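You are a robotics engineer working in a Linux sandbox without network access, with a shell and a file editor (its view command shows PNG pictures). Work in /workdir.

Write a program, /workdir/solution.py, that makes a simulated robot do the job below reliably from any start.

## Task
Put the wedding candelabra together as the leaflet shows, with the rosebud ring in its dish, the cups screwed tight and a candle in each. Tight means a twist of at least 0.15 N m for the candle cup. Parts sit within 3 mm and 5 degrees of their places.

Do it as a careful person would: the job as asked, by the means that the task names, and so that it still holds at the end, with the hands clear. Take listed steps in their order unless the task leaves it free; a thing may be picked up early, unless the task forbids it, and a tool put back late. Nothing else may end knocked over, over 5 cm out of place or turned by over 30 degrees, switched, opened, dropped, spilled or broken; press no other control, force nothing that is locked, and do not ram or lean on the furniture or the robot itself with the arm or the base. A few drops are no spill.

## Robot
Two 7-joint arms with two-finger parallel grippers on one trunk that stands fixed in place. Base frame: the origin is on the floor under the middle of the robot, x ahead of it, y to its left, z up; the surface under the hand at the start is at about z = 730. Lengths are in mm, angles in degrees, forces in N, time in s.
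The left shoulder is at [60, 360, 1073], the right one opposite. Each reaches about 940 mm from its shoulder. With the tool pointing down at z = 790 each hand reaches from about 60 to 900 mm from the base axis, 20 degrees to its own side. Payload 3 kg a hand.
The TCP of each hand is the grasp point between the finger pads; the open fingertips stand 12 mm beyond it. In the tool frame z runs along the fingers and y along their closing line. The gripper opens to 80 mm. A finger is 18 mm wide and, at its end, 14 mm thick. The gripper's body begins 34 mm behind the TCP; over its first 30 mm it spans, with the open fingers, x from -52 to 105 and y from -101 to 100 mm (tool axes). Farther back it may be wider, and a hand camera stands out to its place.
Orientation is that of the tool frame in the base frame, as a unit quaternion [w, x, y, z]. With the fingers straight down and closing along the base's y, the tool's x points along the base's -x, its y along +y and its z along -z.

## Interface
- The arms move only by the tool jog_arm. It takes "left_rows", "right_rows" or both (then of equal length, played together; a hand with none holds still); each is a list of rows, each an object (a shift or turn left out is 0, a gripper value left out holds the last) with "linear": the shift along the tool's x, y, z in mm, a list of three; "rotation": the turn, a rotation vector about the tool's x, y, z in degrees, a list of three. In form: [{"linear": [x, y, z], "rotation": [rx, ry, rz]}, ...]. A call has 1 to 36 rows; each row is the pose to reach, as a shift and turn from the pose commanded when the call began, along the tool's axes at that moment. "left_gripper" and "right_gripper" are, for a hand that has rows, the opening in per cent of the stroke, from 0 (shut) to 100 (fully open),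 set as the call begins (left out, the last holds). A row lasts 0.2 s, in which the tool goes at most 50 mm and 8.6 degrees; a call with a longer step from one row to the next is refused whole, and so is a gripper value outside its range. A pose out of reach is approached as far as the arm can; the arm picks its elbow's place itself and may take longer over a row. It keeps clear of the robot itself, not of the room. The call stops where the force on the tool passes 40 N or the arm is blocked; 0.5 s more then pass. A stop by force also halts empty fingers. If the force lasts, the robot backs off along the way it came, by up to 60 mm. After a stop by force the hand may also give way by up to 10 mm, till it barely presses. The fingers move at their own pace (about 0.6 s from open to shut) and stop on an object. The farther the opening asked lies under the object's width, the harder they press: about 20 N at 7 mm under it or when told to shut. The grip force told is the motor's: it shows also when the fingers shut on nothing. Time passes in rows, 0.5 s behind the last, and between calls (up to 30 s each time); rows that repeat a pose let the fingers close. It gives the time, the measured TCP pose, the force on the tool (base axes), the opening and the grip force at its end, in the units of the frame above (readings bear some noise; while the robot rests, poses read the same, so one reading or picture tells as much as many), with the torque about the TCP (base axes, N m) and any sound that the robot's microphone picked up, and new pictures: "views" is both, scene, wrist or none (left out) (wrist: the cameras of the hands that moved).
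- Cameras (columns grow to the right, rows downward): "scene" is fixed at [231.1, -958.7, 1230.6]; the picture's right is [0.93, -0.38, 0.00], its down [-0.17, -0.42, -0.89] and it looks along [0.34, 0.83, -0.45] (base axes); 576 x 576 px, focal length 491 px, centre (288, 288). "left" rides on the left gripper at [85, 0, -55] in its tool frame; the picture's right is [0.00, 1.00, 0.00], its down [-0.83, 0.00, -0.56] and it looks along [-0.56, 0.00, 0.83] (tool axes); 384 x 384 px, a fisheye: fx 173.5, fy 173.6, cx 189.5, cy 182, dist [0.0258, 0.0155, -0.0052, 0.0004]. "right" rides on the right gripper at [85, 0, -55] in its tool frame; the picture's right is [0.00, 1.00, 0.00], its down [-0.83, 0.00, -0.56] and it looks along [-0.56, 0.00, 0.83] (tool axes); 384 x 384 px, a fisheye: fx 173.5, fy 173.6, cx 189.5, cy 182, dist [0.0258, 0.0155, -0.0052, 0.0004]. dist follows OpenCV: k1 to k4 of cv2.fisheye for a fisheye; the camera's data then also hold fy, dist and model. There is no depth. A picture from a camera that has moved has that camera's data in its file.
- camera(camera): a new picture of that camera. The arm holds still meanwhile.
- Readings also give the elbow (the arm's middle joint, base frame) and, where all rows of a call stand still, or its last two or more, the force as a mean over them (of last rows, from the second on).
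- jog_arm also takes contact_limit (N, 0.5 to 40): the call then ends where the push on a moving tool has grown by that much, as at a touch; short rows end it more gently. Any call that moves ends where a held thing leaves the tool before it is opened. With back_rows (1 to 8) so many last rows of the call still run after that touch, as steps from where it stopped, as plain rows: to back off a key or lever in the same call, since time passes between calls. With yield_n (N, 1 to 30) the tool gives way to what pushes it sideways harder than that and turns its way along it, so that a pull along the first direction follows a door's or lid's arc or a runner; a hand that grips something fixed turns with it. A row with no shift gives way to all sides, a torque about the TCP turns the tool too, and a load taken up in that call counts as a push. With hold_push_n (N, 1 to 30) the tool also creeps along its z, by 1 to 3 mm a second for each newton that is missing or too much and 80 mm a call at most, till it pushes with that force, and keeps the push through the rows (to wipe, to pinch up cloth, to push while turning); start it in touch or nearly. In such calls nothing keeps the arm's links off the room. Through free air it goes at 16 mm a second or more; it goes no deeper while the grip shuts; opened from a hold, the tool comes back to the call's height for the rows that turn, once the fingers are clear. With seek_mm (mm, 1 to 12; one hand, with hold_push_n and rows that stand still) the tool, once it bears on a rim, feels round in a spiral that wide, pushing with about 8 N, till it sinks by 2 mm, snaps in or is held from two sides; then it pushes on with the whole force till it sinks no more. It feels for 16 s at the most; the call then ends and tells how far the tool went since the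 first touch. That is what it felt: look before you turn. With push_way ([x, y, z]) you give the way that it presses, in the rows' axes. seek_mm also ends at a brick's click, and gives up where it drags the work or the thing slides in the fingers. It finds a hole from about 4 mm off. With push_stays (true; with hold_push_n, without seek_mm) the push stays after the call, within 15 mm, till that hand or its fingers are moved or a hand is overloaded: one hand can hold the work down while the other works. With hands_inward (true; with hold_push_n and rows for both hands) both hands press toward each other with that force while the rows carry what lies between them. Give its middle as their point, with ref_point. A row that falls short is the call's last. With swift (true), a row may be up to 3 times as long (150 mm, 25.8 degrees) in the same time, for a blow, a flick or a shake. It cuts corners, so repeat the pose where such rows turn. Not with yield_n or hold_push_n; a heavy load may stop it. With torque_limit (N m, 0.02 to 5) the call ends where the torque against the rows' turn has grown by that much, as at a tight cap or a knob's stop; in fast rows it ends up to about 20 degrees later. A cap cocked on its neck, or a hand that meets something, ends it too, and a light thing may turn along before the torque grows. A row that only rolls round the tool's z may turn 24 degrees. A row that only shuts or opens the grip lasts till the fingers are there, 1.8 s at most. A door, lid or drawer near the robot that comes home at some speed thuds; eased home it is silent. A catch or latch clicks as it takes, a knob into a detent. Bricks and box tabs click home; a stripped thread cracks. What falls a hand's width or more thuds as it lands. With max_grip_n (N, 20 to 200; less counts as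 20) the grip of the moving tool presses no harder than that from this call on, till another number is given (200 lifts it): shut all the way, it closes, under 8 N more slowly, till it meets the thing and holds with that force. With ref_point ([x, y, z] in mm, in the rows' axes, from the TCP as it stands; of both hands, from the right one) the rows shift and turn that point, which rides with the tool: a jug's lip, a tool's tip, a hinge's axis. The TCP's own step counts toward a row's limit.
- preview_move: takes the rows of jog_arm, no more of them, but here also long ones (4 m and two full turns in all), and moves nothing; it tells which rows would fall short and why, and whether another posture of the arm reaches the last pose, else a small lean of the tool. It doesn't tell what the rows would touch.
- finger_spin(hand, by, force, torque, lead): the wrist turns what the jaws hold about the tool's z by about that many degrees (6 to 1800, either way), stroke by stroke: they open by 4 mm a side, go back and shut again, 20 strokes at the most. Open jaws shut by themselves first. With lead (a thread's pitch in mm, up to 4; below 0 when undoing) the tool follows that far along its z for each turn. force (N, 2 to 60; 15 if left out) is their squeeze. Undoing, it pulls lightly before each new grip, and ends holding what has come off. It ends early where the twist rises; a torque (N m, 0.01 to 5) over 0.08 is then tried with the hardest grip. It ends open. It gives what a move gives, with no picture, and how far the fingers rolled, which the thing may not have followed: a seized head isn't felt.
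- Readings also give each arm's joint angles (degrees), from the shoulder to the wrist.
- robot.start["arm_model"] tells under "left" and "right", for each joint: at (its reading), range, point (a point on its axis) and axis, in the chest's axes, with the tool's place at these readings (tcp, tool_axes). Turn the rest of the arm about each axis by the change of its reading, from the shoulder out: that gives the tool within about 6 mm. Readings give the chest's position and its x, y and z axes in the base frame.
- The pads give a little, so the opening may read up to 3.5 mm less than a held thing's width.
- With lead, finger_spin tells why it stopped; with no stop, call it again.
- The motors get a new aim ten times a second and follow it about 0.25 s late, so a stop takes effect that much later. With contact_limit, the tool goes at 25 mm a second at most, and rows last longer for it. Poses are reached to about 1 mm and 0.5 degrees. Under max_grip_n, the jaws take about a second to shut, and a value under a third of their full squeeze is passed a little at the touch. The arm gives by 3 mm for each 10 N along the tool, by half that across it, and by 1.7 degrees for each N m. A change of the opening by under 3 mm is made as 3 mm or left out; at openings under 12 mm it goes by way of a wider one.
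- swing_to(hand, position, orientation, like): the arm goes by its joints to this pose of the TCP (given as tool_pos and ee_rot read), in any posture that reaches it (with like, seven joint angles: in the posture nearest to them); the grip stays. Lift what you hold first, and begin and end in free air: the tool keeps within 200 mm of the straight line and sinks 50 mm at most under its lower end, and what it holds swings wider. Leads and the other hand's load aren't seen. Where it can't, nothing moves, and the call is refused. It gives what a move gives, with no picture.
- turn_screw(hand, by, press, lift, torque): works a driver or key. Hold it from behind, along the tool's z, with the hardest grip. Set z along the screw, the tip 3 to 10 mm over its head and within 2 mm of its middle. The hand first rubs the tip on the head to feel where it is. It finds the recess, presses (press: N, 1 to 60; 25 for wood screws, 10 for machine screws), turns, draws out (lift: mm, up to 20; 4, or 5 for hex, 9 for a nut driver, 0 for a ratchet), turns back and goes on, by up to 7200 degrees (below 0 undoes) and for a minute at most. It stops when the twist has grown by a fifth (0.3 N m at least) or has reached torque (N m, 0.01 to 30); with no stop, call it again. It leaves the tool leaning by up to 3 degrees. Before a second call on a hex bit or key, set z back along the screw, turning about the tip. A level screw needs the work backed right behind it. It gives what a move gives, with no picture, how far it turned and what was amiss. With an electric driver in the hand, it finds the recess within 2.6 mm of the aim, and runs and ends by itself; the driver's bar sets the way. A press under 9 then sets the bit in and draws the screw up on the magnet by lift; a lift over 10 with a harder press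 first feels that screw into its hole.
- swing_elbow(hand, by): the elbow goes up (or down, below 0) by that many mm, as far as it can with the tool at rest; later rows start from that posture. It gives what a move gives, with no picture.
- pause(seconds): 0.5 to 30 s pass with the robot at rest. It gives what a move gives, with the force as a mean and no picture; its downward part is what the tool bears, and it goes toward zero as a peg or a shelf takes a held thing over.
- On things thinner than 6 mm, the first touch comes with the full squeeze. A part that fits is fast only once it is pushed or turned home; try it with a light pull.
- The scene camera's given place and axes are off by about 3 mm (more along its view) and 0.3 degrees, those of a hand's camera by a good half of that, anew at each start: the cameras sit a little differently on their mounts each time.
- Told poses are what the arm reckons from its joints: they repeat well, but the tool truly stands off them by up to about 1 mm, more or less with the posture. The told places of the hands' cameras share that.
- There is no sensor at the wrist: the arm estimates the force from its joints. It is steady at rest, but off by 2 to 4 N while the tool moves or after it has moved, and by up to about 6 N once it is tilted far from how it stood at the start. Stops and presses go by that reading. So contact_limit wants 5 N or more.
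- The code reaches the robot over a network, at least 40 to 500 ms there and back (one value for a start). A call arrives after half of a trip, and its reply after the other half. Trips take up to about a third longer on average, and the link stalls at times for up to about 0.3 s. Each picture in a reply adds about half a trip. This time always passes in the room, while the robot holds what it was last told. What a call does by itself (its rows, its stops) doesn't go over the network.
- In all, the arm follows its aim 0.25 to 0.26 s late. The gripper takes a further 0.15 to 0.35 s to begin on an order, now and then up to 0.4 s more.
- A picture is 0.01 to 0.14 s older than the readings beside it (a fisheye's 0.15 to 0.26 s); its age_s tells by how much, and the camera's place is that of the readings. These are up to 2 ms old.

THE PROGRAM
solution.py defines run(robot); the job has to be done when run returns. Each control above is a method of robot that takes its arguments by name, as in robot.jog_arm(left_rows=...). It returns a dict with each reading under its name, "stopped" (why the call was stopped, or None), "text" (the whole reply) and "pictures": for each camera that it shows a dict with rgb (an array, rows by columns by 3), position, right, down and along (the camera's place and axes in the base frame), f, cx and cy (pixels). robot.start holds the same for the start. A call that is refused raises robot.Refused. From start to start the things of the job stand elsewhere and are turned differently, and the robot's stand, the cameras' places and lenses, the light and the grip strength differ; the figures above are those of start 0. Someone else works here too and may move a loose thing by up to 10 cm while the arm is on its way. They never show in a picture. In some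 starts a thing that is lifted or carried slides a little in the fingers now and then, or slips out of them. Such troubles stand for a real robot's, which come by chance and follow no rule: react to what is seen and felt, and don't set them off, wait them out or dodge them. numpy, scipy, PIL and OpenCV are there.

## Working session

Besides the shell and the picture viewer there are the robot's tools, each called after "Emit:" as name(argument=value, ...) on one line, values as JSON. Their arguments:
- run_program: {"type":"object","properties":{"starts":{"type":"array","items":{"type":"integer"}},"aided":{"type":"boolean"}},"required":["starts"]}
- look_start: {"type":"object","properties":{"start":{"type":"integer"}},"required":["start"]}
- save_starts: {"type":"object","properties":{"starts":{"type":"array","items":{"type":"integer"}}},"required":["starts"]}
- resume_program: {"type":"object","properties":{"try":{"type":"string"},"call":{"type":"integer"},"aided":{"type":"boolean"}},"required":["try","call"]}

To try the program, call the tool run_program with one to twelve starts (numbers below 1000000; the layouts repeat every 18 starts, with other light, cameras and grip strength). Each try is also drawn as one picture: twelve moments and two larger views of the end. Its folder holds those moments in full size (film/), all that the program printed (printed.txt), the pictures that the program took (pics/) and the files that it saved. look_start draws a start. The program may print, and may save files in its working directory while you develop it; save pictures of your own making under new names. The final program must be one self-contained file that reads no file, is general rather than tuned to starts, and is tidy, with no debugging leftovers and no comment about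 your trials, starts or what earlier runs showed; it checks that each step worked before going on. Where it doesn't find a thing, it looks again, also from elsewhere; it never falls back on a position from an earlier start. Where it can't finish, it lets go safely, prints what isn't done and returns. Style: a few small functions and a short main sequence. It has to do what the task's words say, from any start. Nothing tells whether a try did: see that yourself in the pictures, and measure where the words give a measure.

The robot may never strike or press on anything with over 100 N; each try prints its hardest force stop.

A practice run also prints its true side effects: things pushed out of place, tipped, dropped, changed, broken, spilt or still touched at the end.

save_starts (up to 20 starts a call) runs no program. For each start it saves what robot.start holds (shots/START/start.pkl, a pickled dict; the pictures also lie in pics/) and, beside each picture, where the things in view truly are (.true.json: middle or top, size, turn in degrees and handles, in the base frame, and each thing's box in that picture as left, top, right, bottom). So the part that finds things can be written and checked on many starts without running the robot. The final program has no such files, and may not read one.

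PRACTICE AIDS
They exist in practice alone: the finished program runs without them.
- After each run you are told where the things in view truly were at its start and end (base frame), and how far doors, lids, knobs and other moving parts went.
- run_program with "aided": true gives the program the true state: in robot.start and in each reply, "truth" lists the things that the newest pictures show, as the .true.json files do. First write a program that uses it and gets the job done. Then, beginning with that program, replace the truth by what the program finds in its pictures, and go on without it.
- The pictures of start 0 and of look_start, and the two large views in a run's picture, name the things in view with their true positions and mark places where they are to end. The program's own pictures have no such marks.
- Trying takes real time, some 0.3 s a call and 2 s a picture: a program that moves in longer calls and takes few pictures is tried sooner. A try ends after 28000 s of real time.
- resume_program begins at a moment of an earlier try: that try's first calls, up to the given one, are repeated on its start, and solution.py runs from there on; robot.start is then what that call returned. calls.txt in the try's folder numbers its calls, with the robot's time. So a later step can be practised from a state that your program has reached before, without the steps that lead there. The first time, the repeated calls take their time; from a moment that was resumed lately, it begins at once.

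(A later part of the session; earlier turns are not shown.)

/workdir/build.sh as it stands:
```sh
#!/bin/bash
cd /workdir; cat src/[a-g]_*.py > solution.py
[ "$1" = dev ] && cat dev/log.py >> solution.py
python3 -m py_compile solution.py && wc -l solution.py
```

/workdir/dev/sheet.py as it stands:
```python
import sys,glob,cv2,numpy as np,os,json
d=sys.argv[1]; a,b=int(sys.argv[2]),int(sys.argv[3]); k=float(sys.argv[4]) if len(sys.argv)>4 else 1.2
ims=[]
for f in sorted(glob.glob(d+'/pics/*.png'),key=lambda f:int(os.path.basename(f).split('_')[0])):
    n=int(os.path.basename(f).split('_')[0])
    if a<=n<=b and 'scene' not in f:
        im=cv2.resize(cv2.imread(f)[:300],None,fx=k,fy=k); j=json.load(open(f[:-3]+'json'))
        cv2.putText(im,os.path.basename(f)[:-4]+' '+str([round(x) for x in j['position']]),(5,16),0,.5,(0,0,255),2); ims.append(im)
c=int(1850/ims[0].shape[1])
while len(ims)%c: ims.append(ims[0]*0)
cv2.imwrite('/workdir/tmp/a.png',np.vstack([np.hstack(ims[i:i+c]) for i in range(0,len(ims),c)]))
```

```bash
cd /workdir && for s in 117 45 63 122; do echo == $s; grep "TAKE c\|DRAG\|MISHAP\|RING \[" runs/035_start$s/log.txt | cut -c1-140; grep -A14 "TAKE dish" runs/035_start$s/log.txt | grep "touch"; grep -m1 "LOWERED dish" runs/035_start$s/log.txt; done; python3 dev/sheet.py runs/032_start117 389 445
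```

```text
== 117
[137 214]   RING [ 0.5 -0.2] [0. 0.]
[141 221]   RING [1. 1.] [0. 0.]
[304 480] TAKE cup left [591.8 -75.9 744.2] cost 38 pick [-29.7 -15. ] place [ 633.8  102.1  871.5 -119.2   75. ]
[349 636] TAKE cup right [ 740.7 -267.4  744.2] cost 32 pick [ 29.5 -15. ] place [558.3  83.5 871.5 135.3  75. ]
[398 793] TAKE candle right [ 746.5 -129.8  790.5] cost 71 pick [60.  0.] place [410. -45. 817. 105.   0.]
[419 837] TAKE cup right [ 829.9 -177.7  744.2] cost 94 pick [ 39.6 -15. ] place [ 485.  -153.   746.2  180.   -15. ]
[441 878] TAKE cup left [ 485.  -153.   744.3] cost 21 pick [-90.  15.] place [712.8 124.1 871.5 -90.8 -75. ]
[493 1041]   RING [-0.2  0.2] [1. 0.]
[497 1048]   RING [ 1.8 -0.2] [1. 0.]
[497 1048] TAKE candle right [ 746.5 -194.8  790.5] cost 0 pick [45.  0.] place [635.1 102.7 945.   73.8  -0. ]
[530 1096] TAKE candle left [410. -45. 783.] cost 0 pick [-105.    0.] place [560.6  84.  945.  -31.4  -0. ]
[563 1149] TAKE candle left [746.5 -64.8 790.5] cost 11 pick [-165.   30.] place [710.5 122.2 945.   14.1  30. ]
[94 134]   touch -0.6
[99 152]   touch -0.3
[99 152]   LOWERED dish True [ 0.5  0.3 -0.3]
== 45
[135 230]   RING [-2.   1.2] [-2.  1.]
[139 237]   RING [-0.8  1.5] [-2.  1.]
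[153 262]   RING [-0.8  0.2] [-1.  1.]
[157 269]   RING [0. 2.] [-1.  1.]
[242 420] MISHAP the pan isn't where it was
[331 556] TAKE cup left [591.4 -76.  744.2] cost 22 pick [-28.7 -15. ] place [633.2 107.7 871.5 105.   75. ]
[375 706] TAKE cup right [ 740.2 -268.8  744.2] cost 33 pick [ 30.3 -15. ] place [557.   86.7 871.5 135.4  75. ]
[424 864] TAKE cup right [ 829.8 -180.7  744.2] cost 95 pick [34.9  0. ] place [397.3 -57.7 744.3 130.    0. ]
[446 906] TAKE cup left [397.3 -57.7 744.3] cost 21 pick [-135.   15.] place [707.4 126.6 871.5 -89.5 -75. ]
[452 917] MISHAP the cup isn't where it was
[452 917] TAKE cup left [399.8 -49.7 744.3] cost 21 pick [-138.9   15. ] place [707.4 126.6 871.5 -89.5 -75. ]
[506 1083]   RING [ 0.  -0.5] [-1.  0.]
[510 1091]   RING [1.  0.8] [-1.  0.]
[510 1091] TAKE candle right [ 746.3 -196.2  790.3] cost 0 pick [59.6  0. ] place [633.7 105.8 945.   75.4   0. ]
[544 1142] TAKE candle right [ 746.8 -131.2  790.3] cost 0 pick [59.6  0. ] place [557.4  83.1 945.   60.2  -0. ]
[578 1190] TAKE candle left [747.3 -66.2 790.3] cost 8 pick [-165.4   30. ] place [707.3 124.3 945.   75.5  30. ]
[94 141]   touch -0.4
[98 151]   touch 53.3
[99 172]     jog_arm left ['seek_mm'] [634.5, 106.7, 781.7] F [-2.7, 3.3, 8.4] w 71.2 ['the left tool went since the first touch: [-2.1, 1.7, -0.3]']
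[99 172]   LOWERED dish True [-2.1  1.8 -0.1]
== 63
[135 226]   RING [ 0.5 -0.2] [0. 0.]
[139 234]   RING [1.2 1.2] [0. 0.]
[304 522] TAKE cup left [590.8 -75.8 744.2] cost 22 pick [-29.6 -15. ] place [634.1 105.9 871.5 104.2  75. ]
[348 672] TAKE cup right [ 738.4 -267.4  744.2] cost 33 pick [ 29.9 -15. ] place [557.4  85.8 871.5 149.1  75. ]
[397 830] TAKE cup right [ 826.8 -178.8  744.2] cost 94 pick [33.1  0. ] place [397.3 -57.7 744.3 130.    0. ]
[419 874] TAKE cup left [397.3 -57.7 744.3] cost 21 pick [-135.   15.] place [709.3 123.9 871.5 -91.5 -75. ]
[474 1040]   RING [-0.2  0. ] [0. 0.]
[478 1048]   RING [0.8 0. ] [0. 0.]
[478 1048] TAKE candle right [ 743.9 -195.2  790.5] cost 0 pick [74.7  0. ] place [634.6 103.1 945.   88.1   0. ]
[510 1099] TAKE candle right [ 744.2 -130.2  790.5] cost 0 pick [74.7  0. ] place [557.6  86.2 945.   57.8  -0. ]
[545 1152] TAKE candle left [744.5 -65.2 790.5] cost 11 pick [-165.3   30. ] place [709.  120.8 945.   13.   30. ]
[94 146]   touch -0.1
[99 165]   touch 0.1
[99 165]   LOWERED dish True [-0.1 -0.5  0.1]
== 122
[142 258]   RING [-0.2 -0.2] [0. 0.]
[146 266]   RING [1.8 0.5] [0. 0.]
[197 368] DRAG bar [ 580.1 -217.7  744.9] [ 636.6 -217.7  750.    90.    -0.     0.    -0. ] [ 536.6 -217.7  750.    90.     0.     0.     0
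[380 686] TAKE cup right [560.7 134.6 744.2] cost 26 pick [-42.2 -15. ] place [ 616.6 -134.8  871.5  105.4   75. ]
[430 866] TAKE cup right [529.   66.5 744.2] cost 21 pick [33.4 15. ] place [ 543.4 -159.2  871.5  105.3  -75. ]
[475 1020] TAKE cup right [ 669.2 -280.7  744. ] cost 44 pick [103.7  15. ] place [ 694.6 -119.7  871.5  104.3  -75. ]
[524 1177]   RING [ 2. -1.] [ 1. -1.]
[528 1185]   RING [1.2 0. ] [ 1. -1.]
[528 1185] TAKE candle right [ 781.4 -212.2  790.8] cost 0 pick [81.5 -0. ] place [ 619.2 -136.4  945.    72.4   -0. ]
[558 1233] TAKE candle right [ 774.1 -147.6  790.8] cost 7 pick [126.5  -0. ] place [ 543.1 -154.1  945.    57.7    0. ]
[590 1284] TAKE candle right [766.7 -83.  790.8] cost 7 pick [66.5 -0. ] place [ 695.6 -119.9  945.    57.6    0. ]
[101 173]   touch 0.1
[104 180]   touch 75.1
[105 186]     jog_arm left ['seek_mm'] [618.5, -136.6, 781.3] F [0.9, 2.5, -0.7] w 70.0 ['the left tool went since the first touch: [-0.4, 0.4, -75.0]', 'stopped in row 4 (left hand): it sank and bears again, or is held from two sides; the commanded pose is now th']
[105 186]   LOWERED dish True [0.3 0.5 0.2]
```

View /workdir/tmp/a.png

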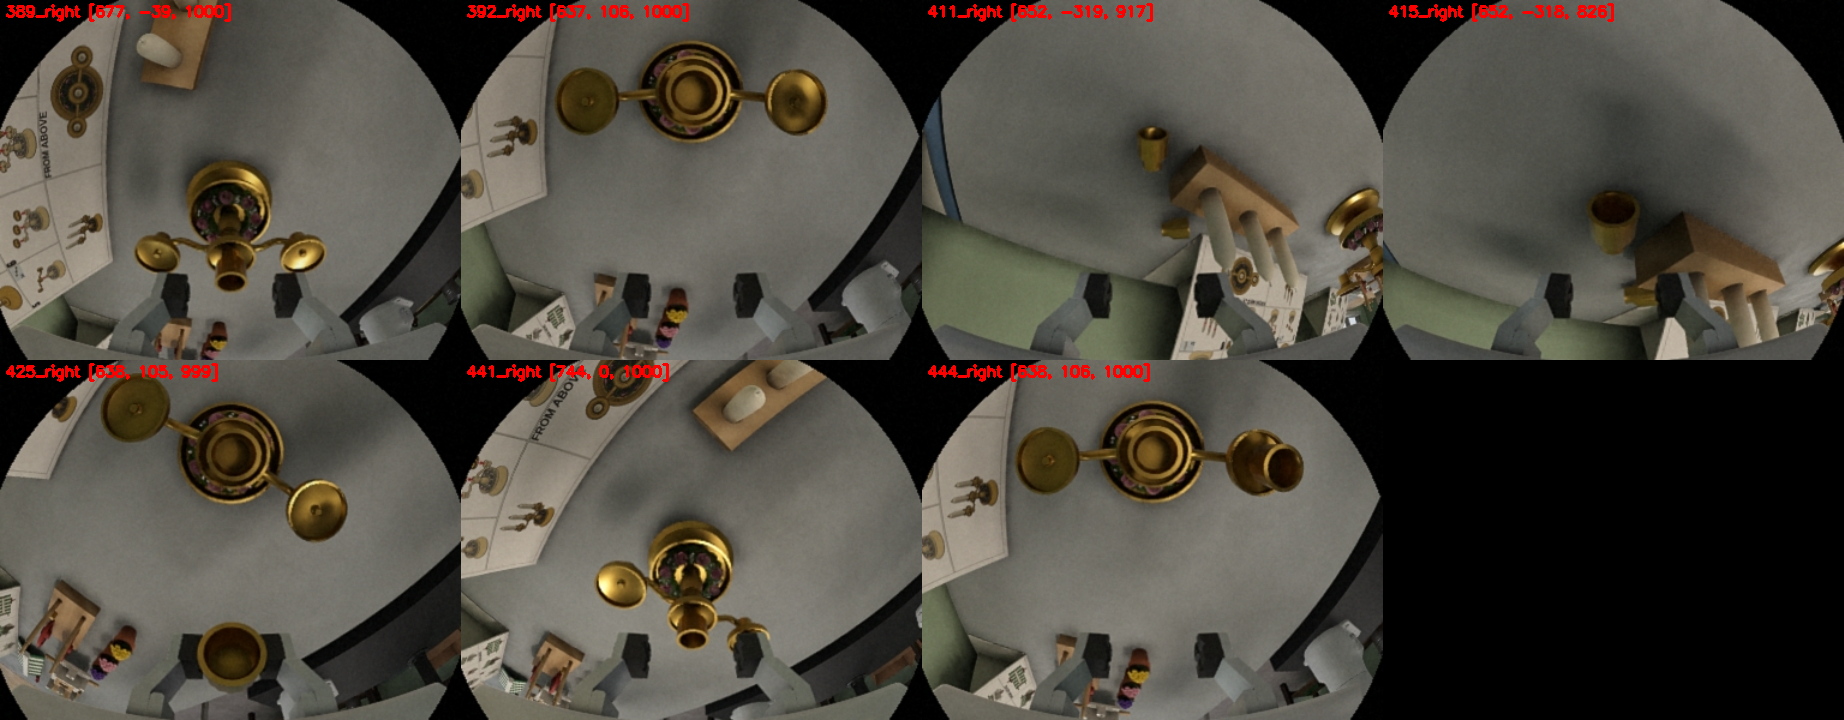

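```bash
cd /workdir && for f in runs/02[4578]_*/log.txt runs/03[01]*/log.txt; do awk '/TAKE dish/{f=1} f&&/touch /{printf "%s ", $4; exit}' $f; done; echo; grep -A22 "TAKE dish" runs/035_start45/log.txt | cut -c1-230;  grep -A16 "TAKE dish" runs/035_start122/log.txt | cut -c1-230
```

```text
52.9 0.3 0.3 -0.5 0.7 73.6 74.4 74.2 -0.3 52.9 -1.0 0.2 52.6 52.6 74.2 0.6 53.1 -0.6 0.8 1.2 53.4 53.3 -0.2 0.4 53.4 0.4 54.5 0.7 0.9 54.1 23.9 -0.3 53.9 32.0 0.4 54.0 
[71 99] TAKE dish left [616.1 259.8 738. ] cost 22 pick [27.9 50. ] place [ 635.  105.  781. -135.   50.]
[80 110]   seen [-0.7 -0.3 -0.3] ERR dish [-0.6 -0.5 -0.2] tilt 0 yaw -61.0
[81 112]     jog_arm left ['contact_limit'] [614.8, 259.7, 748.7] F [-0.2, -0.9, 1.2] w 54.0 []
[83 120]   took 70.7 [ 0. 54.  2. 81. 21. 90. 22.]
[89 132]   base  [1.7 0.1 0. ] yaw 0.0 ERR foot [1.7 0.1 0.5] tilt 0 yaw 15.0 ERR foot [1.7 0.1 0.5] tilt 0 yaw 15.0
[94 141]     jog_arm left ['contact_limit'] [644.2, 97.4, 868.4] F [-2.3, 0.8, -1.2] w 71.1 ['stopped in row 18 (left hand): the force on the tool changed by as much as was asked; the commanded pose now l']
[94 141]   touch -0.4
[97 149]     jog_arm left ['contact_limit'] [636.6, 105.3, 840.4] F [0.9, 0.3, -2.9] w 71.1 []
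[98 151]     jog_arm left ['contact_limit'] [636.2, 105.3, 835.1] F [0.2, -0.1, -2.6] w 71.2 ['stopped in row 7 (left hand): the force on the tool changed by as much as was asked; the commanded pose now li']
[98 151]   touch 53.3
[99 172]     jog_arm left ['seek_mm'] [634.5, 106.7, 781.7] F [-2.7, 3.3, 8.4] w 71.2 ['the left tool went since the first touch: [-2.1, 1.7, -0.3]']
[99 172]   LOWERED dish True [-2.1  1.8 -0.1]
[101 176]   SEATED dish True
[105 179]   base  [-2.8  1.1  0. ] yaw 0.0 ERR foot [-0.1  0.2  0.5] tilt 0 yaw 15.0 ERR dish [-0.1  0.2  0. ] tilt 0 yaw 135.0
[105 179] TAKE ring left [757.7 247.4 741.6] cost 34 pick [-142.1   42. ] place [ 633.9  106.2  797.5 -120.    42. ]
[112 185]   seen [ 0.1  0.7 -0.1] ERR ring [ 0.8  0.1 -0.5] tilt 0 yaw -102.0
[113 188]     jog_arm left ['contact_limit'] [758.4, 247.8, 762.1] F [-0.1, -0.1, -0.6] w 0.0 []
[115 196]   took 13.9 [ 18.  45.  -7.  98. -75.  28. -62.]
[119 201]   base  [0.4 0.1 0. ] yaw 0.0 ERR foot [0.4 0.3 0.5] tilt 0 yaw 15.0 ERR dish [0.4 0.3 0. ] tilt 0 yaw 135.0
[124 211]     jog_arm left ['contact_limit'] [634.4, 106.3, 868.8] F [-1.4, -1.2, -1.9] w 14.1 []
[125 216]     jog_arm left ['contact_limit'] [634.3, 106.7, 834.8] F [-0.9, 0.2, -0.6] w 14.1 []
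[126 221]     jog_arm left ['contact_limit'] [634.2, 106.4, 811.8] F [-1.0, -1.6, -0.7] w 14.1 ['stopped in row 18 (left hand): the force on the tool changed by as much as was asked; the commanded pose now l']
[126 221]   touch 4.7
[75 121] TAKE dish left [664.8  98.4 737.7] cost 28 pick [58.7 42. ] place [ 620. -135.  781. -150.   42.]
[86 139]   seen [-1.3 -0.6  0.2] ERR dish [-1.5 -0.2 -0.1] tilt 0 yaw 16.0
[87 142]     jog_arm left ['contact_limit'] [662.9, 98.5, 749.1] F [-0.4, -1.1, 1.3] w 53.9 []
[89 150]   took 69.9 [-3. 53. 21. 89. 27. 58. 54.]
[96 163]   base  [-1.6 -2.   0. ] yaw -15.0 ERR foot [ 0.4 -1.   0.5] tilt 0 yaw -165.0 ERR foot [ 0.4 -1.   0.5] tilt 0 yaw -165.0
[101 173]     jog_arm left ['contact_limit'] [623.7, -146.7, 868.2] F [-0.6, 2.9, 0.1] w 70.0 ['stopped in row 18 (left hand): the force on the tool changed by as much as was asked; the commanded pose now l']
[101 173]   touch 0.1
[104 180]     jog_arm left ['contact_limit'] [618.6, -137.1, 856.2] F [-0.3, 2.0, -0.2] w 70.0 ['stopped in row 15 (left hand): the force on the tool changed by as much as was asked; the commanded pose now l']
[104 180]   touch 75.1
[105 186]     jog_arm left ['seek_mm'] [618.5, -136.6, 781.3] F [0.9, 2.5, -0.7] w 70.0 ['the left tool went since the first touch: [-0.4, 0.4, -75.0]', 'stopped in row 4 (left hand): it sank and bears again, or is held from two s
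[105 186]   LOWERED dish True [0.3 0.5 0.2]
[107 190]   SEATED dish True
[111 194]   base  [-0.4  0.3  0. ] yaw -15.0 ERR foot [ 0.1 -0.7  0.5] tilt 0 yaw -165.0 ERR dish [0.1 0.3 0. ] tilt 0 yaw 167.0
[111 194] TAKE ring left [731.3 333.8 741.5] cost 34 pick [-101.1   42. ] place [ 618.1 -136.7  797.5 -150.    42. ]
[120 209]   seen [ 0.1 -0.  -0. ] ERR ring [ 0.4 -0.2 -0.5] tilt 0 yaw -11.0
[121 212]     jog_arm left ['contact_limit'] [731.7, 333.7, 762.3] F [1.6, 1.7, 0.0] w 0.0 []
[123 220]   took 14.6 [-20.  55.  39.  93. -83.  74. -45.]
```

```bash
cd /workdir && ./build.sh && grep -c "truth\|pickle\|open(" solution.py; awk 'length>120' solution.py; rm -rf tmp/src_036; cp -r src tmp/src_036; cp solution.py tmp/solution_036.py
```

```text
1365 solution.py
0
```

Emit:
run_program(starts=[124,125,126,127,128,129,130,131,132,133,134,135])

```text
start 124: the program ran to its end; ended at 1410 s after 626 calls; force stops 0; side effects: none; picture: runs/036_start124/film.png
truly, at the start (base frame, mm): candelabra foot middle [691.0, -4.0, 789.0], turned -92.0 degrees; flower dish middle [540.0, 58.0, 738.0], turned -109.0 degrees; rosebud ring middle [824.0, 137.0, 742.0], turned -71.0 degrees; column sleeve middle [756.0, 237.0, 757.0], turned -69.0 degrees; candelabra arm bar middle [772.0, -331.0, 745.0], turned 84.0 degrees; drip pan middle [692.0, -169.0, 736.0], turned -78.0 degrees; taper candle middle [847.0, -192.0, 793.0], turned -85.0 degrees; drip pan middle [685.0, -248.0, 736.0], turned -22.0 degrees; taper candle middle [853.0, -257.0, 793.0], turned -85.0 degrees; drip pan middle [531.0, -77.0, 736.0], turned 19.0 degrees; taper candle middle [858.0, -321.0, 793.0], turned -85.0 degrees; candle cup middle [812.0, -108.0, 744.0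], turned -68.0 degrees; candle cup middle [617.0, -342.0, 744.0], turned -36.0 degrees; candle cup middle [601.0, -271.0, 744.0], turned 30.0 degrees; canopy pole middle [755.0, 340.0, 813.0], turned -90.0 degrees; yellow potted plant middle [660.0, 324.0, 766.0], turned -90.0 degrees
truly, at the end (base frame, mm): candelabra foot middle [454.0, 191.0, 789.0], turned -91.0 degrees; flower dish middle [454.0, 191.0, 770.0], turned -30.0 degrees; rosebud ring middle [454.0, 190.0, 777.0], turned 21.0 degrees; column sleeve middle [455.0, 192.0, 792.0], turned -45.0 degrees; candelabra arm bar middle [454.0, 191.0, 834.0], turned 179.0 degrees; drip pan middle [377.0, 193.0, 847.0], turned 37.0 degrees; taper candle middle [532.0, 190.0, 913.0], turned -19.0 degrees; drip pan middle [454.0, 191.0, 847.0], turned 102.0 degrees; taper candle middle [376.0, 193.0, 913.0], turned -136.0 degrees; drip pan middle [532.0, 189.0, 847.0], turned 95.0 degrees; taper candle middle [454.0, 191.0, 913.0], turned -16.0 degrees; candle cup middle [454.0, 191.0, 861.0], turned -84.0 degrees; candle cup middle [532.0, 189.0, 861.0], turned -83.0 degrees; candle cup middle [376.0, 193.0, 861.0], turned -122.0 degrees; tealight holder middle [520.0, -750.0, 741.0], turned -90.0 degrees
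The candelabra is put together.

start 125: the program ran to its end; ended at 1370 s after 662 calls; force stops 0; side effects: none; picture: runs/036_start125/film.png
truly, at the start (base frame, mm): candelabra foot middle [665.0, 85.0, 789.0], turned -93.0 degrees; flower dish middle [437.0, 200.0, 738.0], turned -38.0 degrees; rosebud ring middle [421.0, 364.0, 742.0], turned -158.0 degrees; column sleeve middle [640.0, 288.0, 757.0], turned -164.0 degrees; candelabra arm bar middle [863.0, -239.0, 745.0], turned -66.0 degrees; drip pan middle [590.0, -160.0, 736.0], turned -95.0 degrees; taper candle middle [710.0, -41.0, 793.0], turned -87.0 degrees; drip pan middle [458.0, 42.0, 736.0], turned 27.0 degrees; taper candle middle [713.0, -106.0, 793.0], turned -87.0 degrees; drip pan middle [504.0, -66.0, 736.0], turned 64.0 degrees; taper candle middle [716.0, -171.0, 793.0], turned -87.0 degrees; candle cup middle [588.0, -94.0, 744.0], turned -66.0 degrees; candle cup middle [708.0, -341.0, 744.0], turned 121.0 degrees; candle cup middle [574.0, -226.0, 744.0], turned 168.0 degrees; candle rack middle [713.0, -106.0, 747.0], turned -87.0 degrees; yellow potted plant middle [560.0, 474.0, 766.0], turned -90.0 degrees
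truly, at the end (base frame, mm): candelabra foot middle [619.0, 150.0, 789.0], turned -151.0 degrees; flower dish middle [619.0, 149.0, 770.0], turned -111.0 degrees; rosebud ring middle [619.0, 149.0, 777.0], turned 112.0 degrees; column sleeve middle [619.0, 150.0, 792.0], turned -168.0 degrees; candelabra arm bar middle [619.0, 150.0, 834.0], turned -61.0 degrees; drip pan middle [582.0, 218.0, 847.0], turned -61.0 degrees; taper candle middle [582.0, 218.0, 913.0], turned -61.0 degrees; drip pan middle [657.0, 81.0, 847.0], turned 57.0 degrees; taper candle middle [657.0, 81.0, 913.0], turned -76.0 degrees; drip pan middle [619.0, 150.0, 847.0], turned 62.0 degrees; taper candle middle [619.0, 150.0, 913.0], turned -76.0 degrees; candle cup middle [619.0, 150.0, 861.0], turned -180.0 degrees; candle cup middle [582.0, 218.0, 861.0], turned 154.0 degrees; candle cup middle [657.0, 81.0, 861.0], turned -118.0 degrees; tealight holder middle [420.0, -600.0, 741.0], turned -90.0 degrees; pink potted plant middle [560.0, 552.0, 766.0], turned -90.0 degrees
Setback: the right hand didn't get there: stopped in row 4 (right hand): the held thing left the tool; the commanded pose is now the measured one.
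The candelabra is put together.

start 126: the program ran to its end; ended at 1484 s after 754 calls; force stops 0; side effects: none; picture: runs/036_start126/film.png
truly, at the start (base frame, mm): candelabra foot middle [436.0, -96.0, 789.0], turned -65.0 degrees; flower dish middle [634.0, 91.0, 738.0], turned -15.0 degrees; rosebud ring middle [740.0, -102.0, 742.0], turned 15.0 degrees; column sleeve middle [793.0, 179.0, 757.0], turned 163.0 degrees; candelabra arm bar middle [632.0, -409.0, 745.0], turned -4.0 degrees; drip pan middle [598.0, -222.0, 736.0], turned 60.0 degrees; taper candle middle [704.0, -204.0, 793.0], turned -94.0 degrees; drip pan middle [930.0, -388.0, 736.0], turned 155.0 degrees; taper candle middle [699.0, -269.0, 793.0], turned -94.0 degrees; drip pan middle [561.0, -512.0, 736.0], turned 44.0 degrees; taper candle middle [695.0, -334.0, 793.0], turned -94.0 degrees; candle cup middle [436.0, -304.0, 744.0], turned 159.0 degrees; candle cup middle [657.0, -488.0, 744.0], turned 37.0 degrees; candle cup middle [577.0, -32.0, 744.0], turned -108.0 degrees; tealight holder middle [420.0, -750.0, 741.0], turned -90.0 degrees; candle rack middle [699.0, -269.0, 747.0], turned -94.0 degrees
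truly, at the end (base frame, mm): candelabra foot middle [408.0, -107.0, 789.0], turned -106.0 degrees; flower dish middle [408.0, -107.0, 770.0], turned 149.0 degrees; rosebud ring middle [407.0, -107.0, 777.0], turned -87.0 degrees; column sleeve middle [408.0, -107.0, 792.0], turned 99.0 degrees; candelabra arm bar middle [408.0, -107.0, 834.0], turned -16.0 degrees; drip pan middle [408.0, -107.0, 847.0], turned -152.0 degrees; taper candle middle [333.0, -85.0, 913.0], turned -31.0 degrees; drip pan middle [334.0, -85.0, 847.0], turned -135.0 degrees; taper candle middle [483.0, -128.0, 913.0], turned -31.0 degrees; drip pan middle [483.0, -129.0, 847.0], turned 28.0 degrees; taper candle middle [409.0, -107.0, 913.0], turned -91.0 degrees; candle cup middle [408.0, -107.0, 861.0], turned -88.0 degrees; candle cup middle [483.0, -129.0, 861.0], turned -64.0 degrees; candle cup middle [333.0, -85.0, 861.0], turned 144.0 degrees; tealight holder middle [420.0, -750.0, 741.0], turned -90.0 degrees; purple potted plant middle [560.0, 480.0, 766.0], turned -90.0 degrees
Setback: the cup isn't where it was.
Setback: the cup isn't where it was.
The candelabra is put together.

start 127: the program ran to its end; ended at 1430 s after 736 calls; force stops 0; side effects: none; picture: runs/036_start127/film.png
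truly, at the start (base frame, mm): candelabra foot middle [526.0, 37.0, 789.0], turned -144.0 degrees; flower dish middle [658.0, 231.0, 738.0], turned -4.0 degrees; rosebud ring middle [725.0, 86.0, 742.0], turned -158.0 degrees; column sleeve middle [783.0, 229.0, 757.0], turned 46.0 degrees; candelabra arm bar middle [570.0, -444.0, 745.0], turned -7.0 degrees; drip pan middle [578.0, -115.0, 736.0], turned 157.0 degrees; taper candle middle [762.0, -126.0, 793.0], turned -83.0 degrees; drip pan middle [410.0, -203.0, 736.0], turned 81.0 degrees; taper candle middle [771.0, -191.0, 793.0], turned -83.0 degrees; drip pan middle [410.0, -339.0, 736.0], turned -101.0 degrees; taper candle middle [779.0, -255.0, 793.0], turned -83.0 degrees; candle cup middle [600.0, -216.0, 744.0], turned -31.0 degrees; candle cup middle [887.0, -353.0, 744.0], turned 84.0 degrees; candle cup middle [625.0, -356.0, 744.0], turned -122.0 degrees; canopy pole middle [655.0, 390.0, 813.0], turned -90.0 degrees; canopy pole middle [715.0, 390.0, 813.0], turned -90.0 degrees
truly, at the end (base frame, mm): candelabra foot middle [408.0, -1.0, 789.0], turned -166.0 degrees; flower dish middle [408.0, -1.0, 770.0], turned 151.0 degrees; rosebud ring middle [407.0, 0.0, 777.0], turned -101.0 degrees; column sleeve middle [408.0, -1.0, 792.0], turned 30.0 degrees; candelabra arm bar middle [408.0, -1.0, 834.0], turned 104.0 degrees; drip pan middle [408.0, -1.0, 847.0], turned -173.0 degrees; taper candle middle [389.0, 75.0, 913.0], turned -17.0 degrees; drip pan middle [426.0, -76.0, 847.0], turned 109.0 degrees; taper candle middle [426.0, -77.0, 913.0], turned -31.0 degrees; drip pan middle [390.0, 75.0, 847.0], turned 42.0 degrees; taper candle middle [408.0, -1.0, 913.0], turned -37.0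 degrees; candle cup middle [408.0, -1.0, 861.0], turned 3.0 degrees; candle cup middle [390.0, 75.0, 861.0], turned 9.0 degrees; candle cup middle [426.0, -77.0, 861.0], turned 121.0 degrees; tealight holder middle [420.0, -700.0, 741.0], turned -90.0 degrees; purple potted plant middle [560.0, 530.0, 766.0], turned -90.0 degrees
Setback: the cup isn't where it was.
Setback: the cup didn't come up: stopped in row 5 (right hand): the held thing left the tool; the commanded pose is now the measured one.
Setback: the right hand didn't get there: stopped in row 3 (right hand): the held thing left the tool; the commanded pose is now the measured one.
The candelabra is put together.

start 128: the program ran to its end; ended at 1313 s after 712 calls; force stops 0; side effects: none; picture: runs/036_start128/film.png
truly, at the start (base frame, mm): candelabra foot middle [473.0, 75.0, 789.0], turned 180.0 degrees; flower dish middle [643.0, 143.0, 738.0], turned 71.0 degrees; rosebud ring middle [402.0, -60.0, 742.0], turned -166.0 degrees; column sleeve middle [758.0, -14.0, 757.0], turned -21.0 degrees; candelabra arm bar middle [535.0, -460.0, 745.0], turned 126.0 degrees; drip pan middle [561.0, -216.0, 736.0], turned -74.0 degrees; taper candle middle [693.0, -156.0, 793.0], turned -100.0 degrees; drip pan middle [695.0, -531.0, 736.0], turned -96.0 degrees; taper candle middle [682.0, -220.0, 793.0], turned -100.0 degrees; drip pan middle [837.0, -419.0, 736.0], turned 43.0 degrees; taper candle middle [671.0, -284.0, 793.0], turned -100.0 degrees; candle cup middle [610.0, -25.0, 744.0], turned 91.0 degrees; candle cup middle [467.0, -182.0, 744.0], turned -57.0 degrees; candle cup middle [671.0, -419.0, 744.0], turned -56.0 degrees; yellow potted plant middle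 [560.0, 274.0, 766.0], turned -90.0 degrees; canopy pole middle [655.0, 290.0, 813.0], turned -90.0 degrees
truly, at the end (base frame, mm): candelabra foot middle [424.0, 88.0, 789.0], turned -180.0 degrees; flower dish middle [425.0, 88.0, 770.0], turned 131.0 degrees; rosebud ring middle [425.0, 88.0, 777.0], turned -103.0 degrees; column sleeve middle [425.0, 88.0, 792.0], turned 139.0 degrees; candelabra arm bar middle [424.0, 88.0, 834.0], turned -90.0 degrees; drip pan middle [425.0, 10.0, 847.0], turned 5.0 degrees; taper candle middle [424.0, 166.0, 913.0], turned -74.0 degrees; drip pan middle [425.0, 88.0, 847.0], turned -45.0 degrees; taper candle middle [424.0, 88.0, 913.0], turned -74.0 degrees; drip pan middle [424.0, 165.0, 847.0], turned 58.0 degrees; taper candle middle [425.0, 10.0, 913.0], turned -60.0 degrees; candle cup middle [424.0, 166.0, 861.0], turned 26.0 degrees; candle cup middle [424.0, 88.0, 861.0], turned -31.0 degrees; candle cup middle [425.0, 10.0, 861.0], turned -51.0 degrees; tealight holder middle [420.0, -800.0, 741.0], turned -90.0 degrees; cart chassis middle [615.0, 626.0, 777.0], turned -90.0 degrees
Setback: the right hand didn't get there: stopped in row 4 (right hand): the held thing left the tool; the commanded pose is now the measured one.
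Setback: the bar didn't come up: stopped in row 6 (right hand): the held thing left the tool; the commanded pose is now the measured one.
The candelabra is put together.

start 129: the program ran to its end; ended at 1068 s after 562 calls; force stops 0; side effects: none; picture: runs/036_start129/film.png
truly, at the start (base frame, mm): candelabra foot middle [706.0, 124.0, 789.0], turned 145.0 degrees; flower dish middle [520.0, 353.0, 738.0], turned -174.0 degrees; rosebud ring middle [732.0, 318.0, 742.0], turned 118.0 degrees; column sleeve middle [473.0, 211.0, 757.0], turned 149.0 degrees; candelabra arm bar middle [598.0, -370.0, 745.0], turned -58.0 degrees; drip pan middle [640.0, -57.0, 736.0], turned -121.0 degrees; taper candle middle [764.0, -99.0, 793.0], turned -94.0 degrees; drip pan middle [385.0, -72.0, 736.0], turned 9.0 degrees; taper candle middle [760.0, -164.0, 793.0], turned -94.0 degrees; drip pan middle [852.0, -232.0, 736.0], turned 136.0 degrees; taper candle middle [756.0, -228.0, 793.0], turned -94.0 degrees; candle cup middle [528.0, 11.0, 744.0], turned 178.0 degrees; candle cup middle [487.0, 122.0, 744.0], turned 75.0 degrees; candle cup middle [632.0, -197.0, 744.0], turned 77.0 degrees; candle rack middle [760.0, -164.0, 747.0], turned -94.0 degrees; canopy pole middle [655.0, 490.0, 813.0], turned -90.0 degrees
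truly, at the end (base frame, mm): candelabra foot middle [467.0, -240.0, 789.0], turned 93.0 degrees; flower dish middle [467.0, -240.0, 770.0], turned -51.0 degrees; rosebud ring middle [467.0, -240.0, 777.0], turned 86.0 degrees; column sleeve middle [467.0, -240.0, 792.0], turned 139.0 degrees; candelabra arm bar middle [467.0, -240.0, 834.0], turned -87.0 degrees; drip pan middle [471.0, -318.0, 847.0], turned -62.0 degrees; taper candle middle [463.0, -162.0, 913.0], turned -72.0 degrees; drip pan middle [467.0, -240.0, 847.0], turned 34.0 degrees; taper candle middle [470.0, -317.0, 913.0], turned -87.0 degrees; drip pan middle [463.0, -162.0, 847.0], turned 21.0 degrees; taper candle middle [467.0, -240.0, 913.0], turned -72.0 degrees; candle cup middle [467.0, -240.0, 861.0], turned -27.0 degrees; candle cup middle [471.0, -318.0, 861.0], turned -61.0 degrees; candle cup middle [464.0, -162.0, 861.0], turned 90.0 degrees; tealight holder middle [420.0, -600.0, 741.0], turned -90.0 degrees; pink potted plant middle [560.0, 552.0, 766.0], turned -90.0 degrees
The candelabra is put together.

start 130: the program ran to its end; ended at 1382 s after 629 calls; force stops 0; side effects: none; picture: runs/036_start130/film.png
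truly, at the start (base frame, mm): candelabra foot middle [564.0, 10.0, 789.0], turned -87.0 degrees; flower dish middle [571.0, 163.0, 738.0], turned -109.0 degrees; rosebud ring middle [717.0, 142.0, 742.0], turned 34.0 degrees; column sleeve middle [594.0, 289.0, 757.0], turned 173.0 degrees; candelabra arm bar middle [633.0, -441.0, 745.0], turned 116.0 degrees; drip pan middle [877.0, -290.0, 736.0], turned -5.0 degrees; taper candle middle [667.0, -125.0, 793.0], turned -74.0 degrees; drip pan middle [439.0, -250.0, 736.0], turned 163.0 degrees; taper candle middle [685.0, -188.0, 793.0], turned -74.0 degrees; drip pan middle [576.0, -263.0, 736.0], turned 172.0 degrees; taper candle middle [703.0, -250.0, 793.0], turned -74.0 degrees; candle cup middle [744.0, 33.0, 744.0], turned -23.0 degrees; candle cup middle [452.0, 85.0, 744.0], turned 130.0 degrees; candle cup middle [480.0, -114.0, 744.0], turned -169.0 degrees; canopy pole middle [655.0, 390.0, 813.0], turned -90.0 degrees; yellow potted plant middle [560.0, 374.0, 766.0], turned -90.0 degrees
truly, at the end (base frame, mm): candelabra foot middle [483.0, 287.0, 789.0], turned -59.0 degrees; flower dish middle [482.0, 286.0, 770.0], turned -139.0 degrees; rosebud ring middle [482.0, 285.0, 777.0], turned 148.0 degrees; column sleeve middle [483.0, 286.0, 792.0], turned 31.0 degrees; candelabra arm bar middle [483.0, 287.0, 834.0], turned -149.0 degrees; drip pan middle [549.0, 326.0, 847.0], turned 40.0 degrees; taper candle middle [416.0, 246.0, 913.0], turned -74.0 degrees; drip pan middle [416.0, 247.0, 847.0], turned 171.0 degrees; taper candle middle [483.0, 287.0, 913.0], turned -44.0 degrees; drip pan middle [483.0, 286.0, 847.0], turned 168.0 degrees; taper candle middle [550.0, 326.0, 913.0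], turned 166.0 degrees; candle cup middle [550.0, 327.0, 861.0], turned -71.0 degrees; candle cup middle [483.0, 287.0, 861.0], turned -95.0 degrees; candle cup middle [416.0, 246.0, 861.0], turned -93.0 degrees; tealight holder middle [420.0, -700.0, 741.0], turned -90.0 degrees; purple potted plant middle [560.0, 530.0, 766.0], turned -90.0 degrees
Setback: the right hand has no clear way.
The candelabra is put together.

start 131: the program ran to its end; ended at 1309 s after 706 calls; force stops 0; side effects: none; picture: runs/036_start131/film.png
truly, at the start (base frame, mm): candelabra foot middle [592.0, 33.0, 789.0], turned -94.0 degrees; flower dish middle [609.0, 223.0, 738.0], turned -114.0 degrees; rosebud ring middle [744.0, 306.0, 742.0], turned 90.0 degrees; column sleeve middle [477.0, 284.0, 757.0], turned -5.0 degrees; candelabra arm bar middle [514.0, -293.0, 745.0], turned 178.0 degrees; drip pan middle [601.0, -145.0, 736.0], turned 62.0 degrees; taper candle middle [826.0, -89.0, 793.0], turned -93.0 degrees; drip pan middle [753.0, 115.0, 736.0], turned 48.0 degrees; taper candle middle [822.0, -154.0, 793.0], turned -93.0 degrees; drip pan middle [719.0, -154.0, 736.0], turned -173.0 degrees; taper candle middle [819.0, -219.0, 793.0], turned -93.0 degrees; candle cup middle [708.0, 18.0, 744.0], turned -87.0 degrees; candle cup middle [714.0, -86.0, 744.0], turned 161.0 degrees; candle cup middle [484.0, -22.0, 744.0], turned 21.0 degrees; canopy pole middle [705.0, 440.0, 813.0], turned -90.0 degrees; yellow potted plant middle [610.0, 424.0, 766.0], turned -90.0 degrees
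truly, at the end (base frame, mm): candelabra foot middle [452.0, 160.0, 789.0], turned -76.0 degrees; flower dish middle [452.0, 161.0, 770.0], turned -36.0 degrees; rosebud ring middle [452.0, 160.0, 777.0], turned 167.0 degrees; column sleeve middle [452.0, 161.0, 792.0], turned -7.0 degrees; candelabra arm bar middle [452.0, 160.0, 834.0], turned -166.0 degrees; drip pan middle [452.0, 160.0, 847.0], turned 14.0 degrees; drip pan middle [377.0, 141.0, 847.0], turned -32.0 degrees; taper candle middle [376.0, 142.0, 913.0], turned -76.0 degrees; drip pan middle [527.0, 180.0, 847.0], turned 89.0 degrees; taper candle middle [452.0, 161.0, 913.0], turned -45.0 degrees; candle cup middle [376.0, 141.0, 861.0], turned 158.0 degrees; candle cup middle [528.0, 179.0, 861.0], turned -90.0 degrees; candle cup middle [452.0, 160.0, 861.0], turned 27.0 degrees; tealight holder middle [470.0, -650.0, 741.0], turned -90.0 degrees; purple potted plant middle [610.0, 580.0, 766.0], turned -90.0 degrees; pink potted plant middle [610.0, 502.0, 766.0], turned -90.0 degrees
Setback: the foot isn't where it was.
Setback: the right hand didn't get there: stopped in row 1 (right hand): the held thing left the tool; the commanded pose is now the measured one.
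The candelabra is put together.

start 132: the program ran to its end; ended at 1198 s after 575 calls; force stops 0; side effects: none; picture: runs/036_start132/film.png
truly, at the start (base frame, mm): candelabra foot middle [697.0, -76.0, 789.0], turned -177.0 degrees; flower dish middle [633.0, 140.0, 738.0], turned 53.0 degrees; rosebud ring middle [559.0, -13.0, 742.0], turned -103.0 degrees; column sleeve middle [791.0, 82.0, 757.0], turned -160.0 degrees; candelabra arm bar middle [628.0, -487.0, 745.0], turned -87.0 degrees; drip pan middle [560.0, -187.0, 736.0], turned -51.0 degrees; taper candle middle [809.0, -206.0, 793.0], turned -92.0 degrees; drip pan middle [422.0, -386.0, 736.0], turned 148.0 degrees; taper candle middle [807.0, -271.0, 793.0], turned -92.0 degrees; drip pan middle [777.0, -465.0, 736.0], turned 53.0 degrees; taper candle middle [805.0, -336.0, 793.0], turned -92.0 degrees; candle cup middle [616.0, -288.0, 744.0], turned -66.0 degrees; candle cup middle [676.0, -279.0, 744.0], turned -53.0 degrees; candle cup middle [717.0, -222.0, 744.0], turned -171.0 degrees; canopy pole middle [705.0, 340.0, 813.0], turned -90.0 degrees; canopy pole middle [765.0, 340.0, 813.0], turned -90.0 degrees
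truly, at the end (base frame, mm): candelabra foot middle [409.0, -48.0, 789.0], turned -165.0 degrees; flower dish middle [409.0, -48.0, 770.0], turned 125.0 degrees; rosebud ring middle [409.0, -48.0, 777.0], turned -57.0 degrees; column sleeve middle [409.0, -48.0, 792.0], turned 152.0 degrees; candelabra arm bar middle [409.0, -48.0, 834.0], turned -75.0 degrees; drip pan middle [409.0, -48.0, 847.0], turned -8.0 degrees; taper candle middle [388.0, 28.0, 913.0], turned 90.0 degrees; drip pan middle [389.0, 27.0, 847.0], turned -151.0 degrees; taper candle middle [429.0, -123.0, 913.0], turned -90.0 degrees; drip pan middle [429.0, -122.0, 847.0], turned 82.0 degrees; taper candle middle [409.0, -48.0, 913.0], turned -75.0 degrees; candle cup middle [429.0, -123.0, 861.0], turned -64.0 degrees; candle cup middle [409.0, -48.0, 861.0], turned -8.0 degrees; candle cup middle [389.0, 28.0, 861.0], turned 1.0 degrees; tealight holder middle [470.0, -750.0, 741.0], turned -90.0 degrees; purple potted plant middle [610.0, 480.0, 766.0], turned -90.0 degrees
The candelabra is put together.

start 133: the program ran to its end; ended at 1813 s after 885 calls; force stops 0; side effects: none; picture: runs/036_start133/film.png
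truly, at the start (base frame, mm): candelabra foot middle [492.0, -20.0, 789.0], turned 169.0 degrees; flower dish middle [544.0, 290.0, 738.0], turned 45.0 degrees; rosebud ring middle [709.0, 237.0, 742.0], turned -141.0 degrees; column sleeve middle [691.0, 88.0, 757.0], turned 57.0 degrees; candelabra arm bar middle [577.0, -369.0, 745.0], turned -14.0 degrees; drip pan middle [691.0, -37.0, 736.0], turned -180.0 degrees; taper candle middle [768.0, -117.0, 793.0], turned -97.0 degrees; drip pan middle [405.0, -188.0, 736.0], turned 26.0 degrees; taper candle middle [760.0, -182.0, 793.0], turned -97.0 degrees; drip pan middle [545.0, -169.0, 736.0], turned -66.0 degrees; taper candle middle [753.0, -246.0, 793.0], turned -97.0 degrees; candle cup middle [746.0, -315.0, 744.0], turned -111.0 degrees; candle cup middle [571.0, -279.0, 744.0], turned -129.0 degrees; candle cup middle [661.0, -135.0, 744.0], turned 50.0 degrees; yellow potted plant middle [560.0, 424.0, 766.0], turned -90.0 degrees; candle rack middle [760.0, -182.0, 747.0], turned -97.0 degrees
truly, at the end (base frame, mm): candelabra foot middle [438.0, 0.0, 789.0], turned -165.0 degrees; flower dish middle [437.0, 0.0, 770.0], turned 1.0 degrees; rosebud ring middle [437.0, -1.0, 777.0], turned -59.0 degrees; column sleeve middle [437.0, 0.0, 792.0], turned 57.0 degrees; candelabra arm bar middle [438.0, 0.0, 834.0], turned 105.0 degrees; drip pan middle [417.0, 75.0, 847.0], turned 169.0 degrees; taper candle middle [417.0, 75.0, 913.0], turned 165.0 degrees; drip pan middle [437.0, 0.0, 847.0], turned 32.0 degrees; taper candle middle [457.0, -75.0, 913.0], turned -105.0 degrees; drip pan middle [457.0, -75.0, 847.0], turned -35.0 degrees; taper candle middle [437.0, 0.0, 913.0], turned -90.0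 degrees; candle cup middle [417.0, 75.0, 861.0], turned -155.0 degrees; candle cup middle [438.0, 0.0, 861.0], turned -6.0 degrees; candle cup middle [458.0, -76.0, 861.0], turned -66.0 degrees; tealight holder middle [420.0, -650.0, 741.0], turned -90.0 degrees; walnut block middle [535.0, -692.0, 745.0], turned -90.0 degrees
Setback: the ring isn't where it was.
Setback: the bar didn't come up: stopped in row 5 (right hand): the held thing left the tool; the commanded pose is now the measured one.
Setback: the pan didn't come up: stopped in row 5 (left hand): the held thing left the tool; the commanded pose is now the measured one.
Setback: the left hand didn't get there: stopped in row 4 (left hand): the held thing left the tool; the commanded pose is now the measured one.
Setback: the cup isn't where it was.
The candelabra is put together.

start 134: the program ran to its end; ended at 1529 s after 883 calls; force stops 0; side effects: none; picture: runs/036_start134/film.png
truly, at the start (base frame, mm): candelabra foot middle [751.0, -32.0, 789.0], turned -171.0 degrees; flower dish middle [656.0, 124.0, 738.0], turned 95.0 degrees; rosebud ring middle [775.0, 250.0, 742.0], turned 2.0 degrees; column sleeve middle [551.0, 270.0, 757.0], turned 99.0 degrees; candelabra arm bar middle [751.0, -460.0, 745.0], turned -59.0 degrees; drip pan middle [539.0, -35.0, 736.0], turned -154.0 degrees; taper candle middle [755.0, -159.0, 793.0], turned -86.0 degrees; drip pan middle [599.0, -263.0, 736.0], turned -162.0 degrees; taper candle middle [759.0, -224.0, 793.0], turned -86.0 degrees; drip pan middle [448.0, -251.0, 736.0], turned -160.0 degrees; taper candle middle [763.0, -289.0, 793.0], turned -86.0 degrees; candle cup middle [675.0, -152.0, 744.0], turned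 -116.0 degrees; candle cup middle [556.0, -193.0, 744.0], turned 70.0 degrees; candle cup middle [561.0, -405.0, 744.0], turned -103.0 degrees; candle rack middle [759.0, -224.0, 747.0], turned -86.0 degrees; yellow potted plant middle [610.0, 374.0, 766.0], turned -90.0 degrees
truly, at the end (base frame, mm): candelabra foot middle [407.0, 108.0, 789.0], turned -165.0 degrees; flower dish middle [406.0, 108.0, 770.0], turned 175.0 degrees; rosebud ring middle [406.0, 108.0, 777.0], turned 96.0 degrees; column sleeve middle [406.0, 108.0, 792.0], turned 81.0 degrees; candelabra arm bar middle [407.0, 108.0, 834.0], turned -75.0 degrees; drip pan middle [407.0, 108.0, 847.0], turned -130.0 degrees; taper candle middle [386.0, 183.0, 913.0], turned -30.0 degrees; drip pan middle [427.0, 32.0, 847.0], turned -149.0 degrees; taper candle middle [428.0, 32.0, 913.0], turned -45.0 degrees; drip pan middle [386.0, 183.0, 847.0], turned -128.0 degrees; taper candle middle [407.0, 108.0, 913.0], turned -45.0 degrees; candle cup middle [386.0, 183.0, 861.0], turned -6.0 degrees; candle cup middle [407.0, 108.0, 861.0], turned -11.0 degrees; candle cup middle [427.0, 33.0, 861.0], turned -49.0 degrees; tealight holder middle [470.0, -700.0, 741.0], turned -90.0 degrees; purple potted plant middle [610.0, 530.0, 766.0], turned -90.0 degrees
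Setback: the foot didn't come up: stopped in row 6 (right hand): the held thing left the tool; the commanded pose is now the measured one.
Setback: the foot didn't come up: stopped in row 6 (right hand): the held thing left the tool; the commanded pose is now the measured one.
Setback: the foot isn't where it was.
Setback: the foot didn't come up: stopped in row 6 (right hand): the held thing left the tool; the commanded pose is now the measured one.
Setback: the foot didn't come up: stopped in row 6 (right hand): the held thing left the tool; the commanded pose is now the measured one.
The candelabra is put together.

start 135: the program ran to its end; ended at 1227 s after 592 calls; force stops 0; side effects: none; picture: runs/036_start135/film.png
truly, at the start (base frame, mm): candelabra foot middle [613.0, 84.0, 789.0], turned 15.0 degrees; flower dish middle [616.0, 260.0, 738.0], turned -61.0 degrees; rosebud ring middle [757.0, 248.0, 742.0], turned -102.0 degrees; column sleeve middle [449.0, 163.0, 757.0], turned -47.0 degrees; candelabra arm bar middle [642.0, -398.0, 745.0], turned -92.0 degrees; drip pan middle [642.0, -249.0, 736.0], turned -38.0 degrees; taper candle middle [745.0, -65.0, 793.0], turned -90.0 degrees; drip pan middle [444.0, 51.0, 736.0], turned -36.0 degrees; taper candle middle [745.0, -130.0, 793.0], turned -90.0 degrees; drip pan middle [505.0, -44.0, 736.0], turned 79.0 degrees; taper candle middle [745.0, -195.0, 793.0], turned -90.0 degrees; candle cup middle [740.0, -267.0, 744.0], turned 20.0 degrees; candle cup middle [828.0, -179.0, 744.0], turned -52.0 degrees; candle cup middle [592.0, -76.0, 744.0], turned -31.0 degrees; candle rack middle [745.0, -130.0, 747.0], turned -90.0 degrees; yellow potted plant middle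 [560.0, 474.0, 766.0], turned -90.0 degrees
truly, at the end (base frame, mm): candelabra foot middle [635.0, 106.0, 789.0], turned 14.0 degrees; flower dish middle [636.0, 106.0, 770.0], turned 147.0 degrees; rosebud ring middle [635.0, 105.0, 777.0], turned -74.0 degrees; column sleeve middle [635.0, 106.0, 792.0], turned -63.0 degrees; candelabra arm bar middle [635.0, 106.0, 834.0], turned -166.0 degrees; drip pan middle [560.0, 87.0, 847.0], turned -41.0 degrees; taper candle middle [711.0, 124.0, 913.0], turned 89.0 degrees; drip pan middle [710.0, 125.0, 847.0], turned 84.0 degrees; taper candle middle [559.0, 87.0, 913.0], turned -91.0 degrees; drip pan middle [635.0, 106.0, 847.0], turned 144.0 degrees; taper candle middle [635.0, 106.0, 913.0], turned -76.0 degrees; candle cup middle [559.0, 87.0, 861.0], turned 121.0 degrees; candle cup middle [711.0, 125.0, 861.0], turned 89.0 degrees; candle cup middle [635.0, 106.0, 861.0], turned 73.0 degrees; tealight holder middle [420.0, -600.0, 741.0], turned -90.0 degrees; pink potted plant middle [560.0, 552.0, 766.0], turned -90.0 degrees
The candelabra is put together.
```

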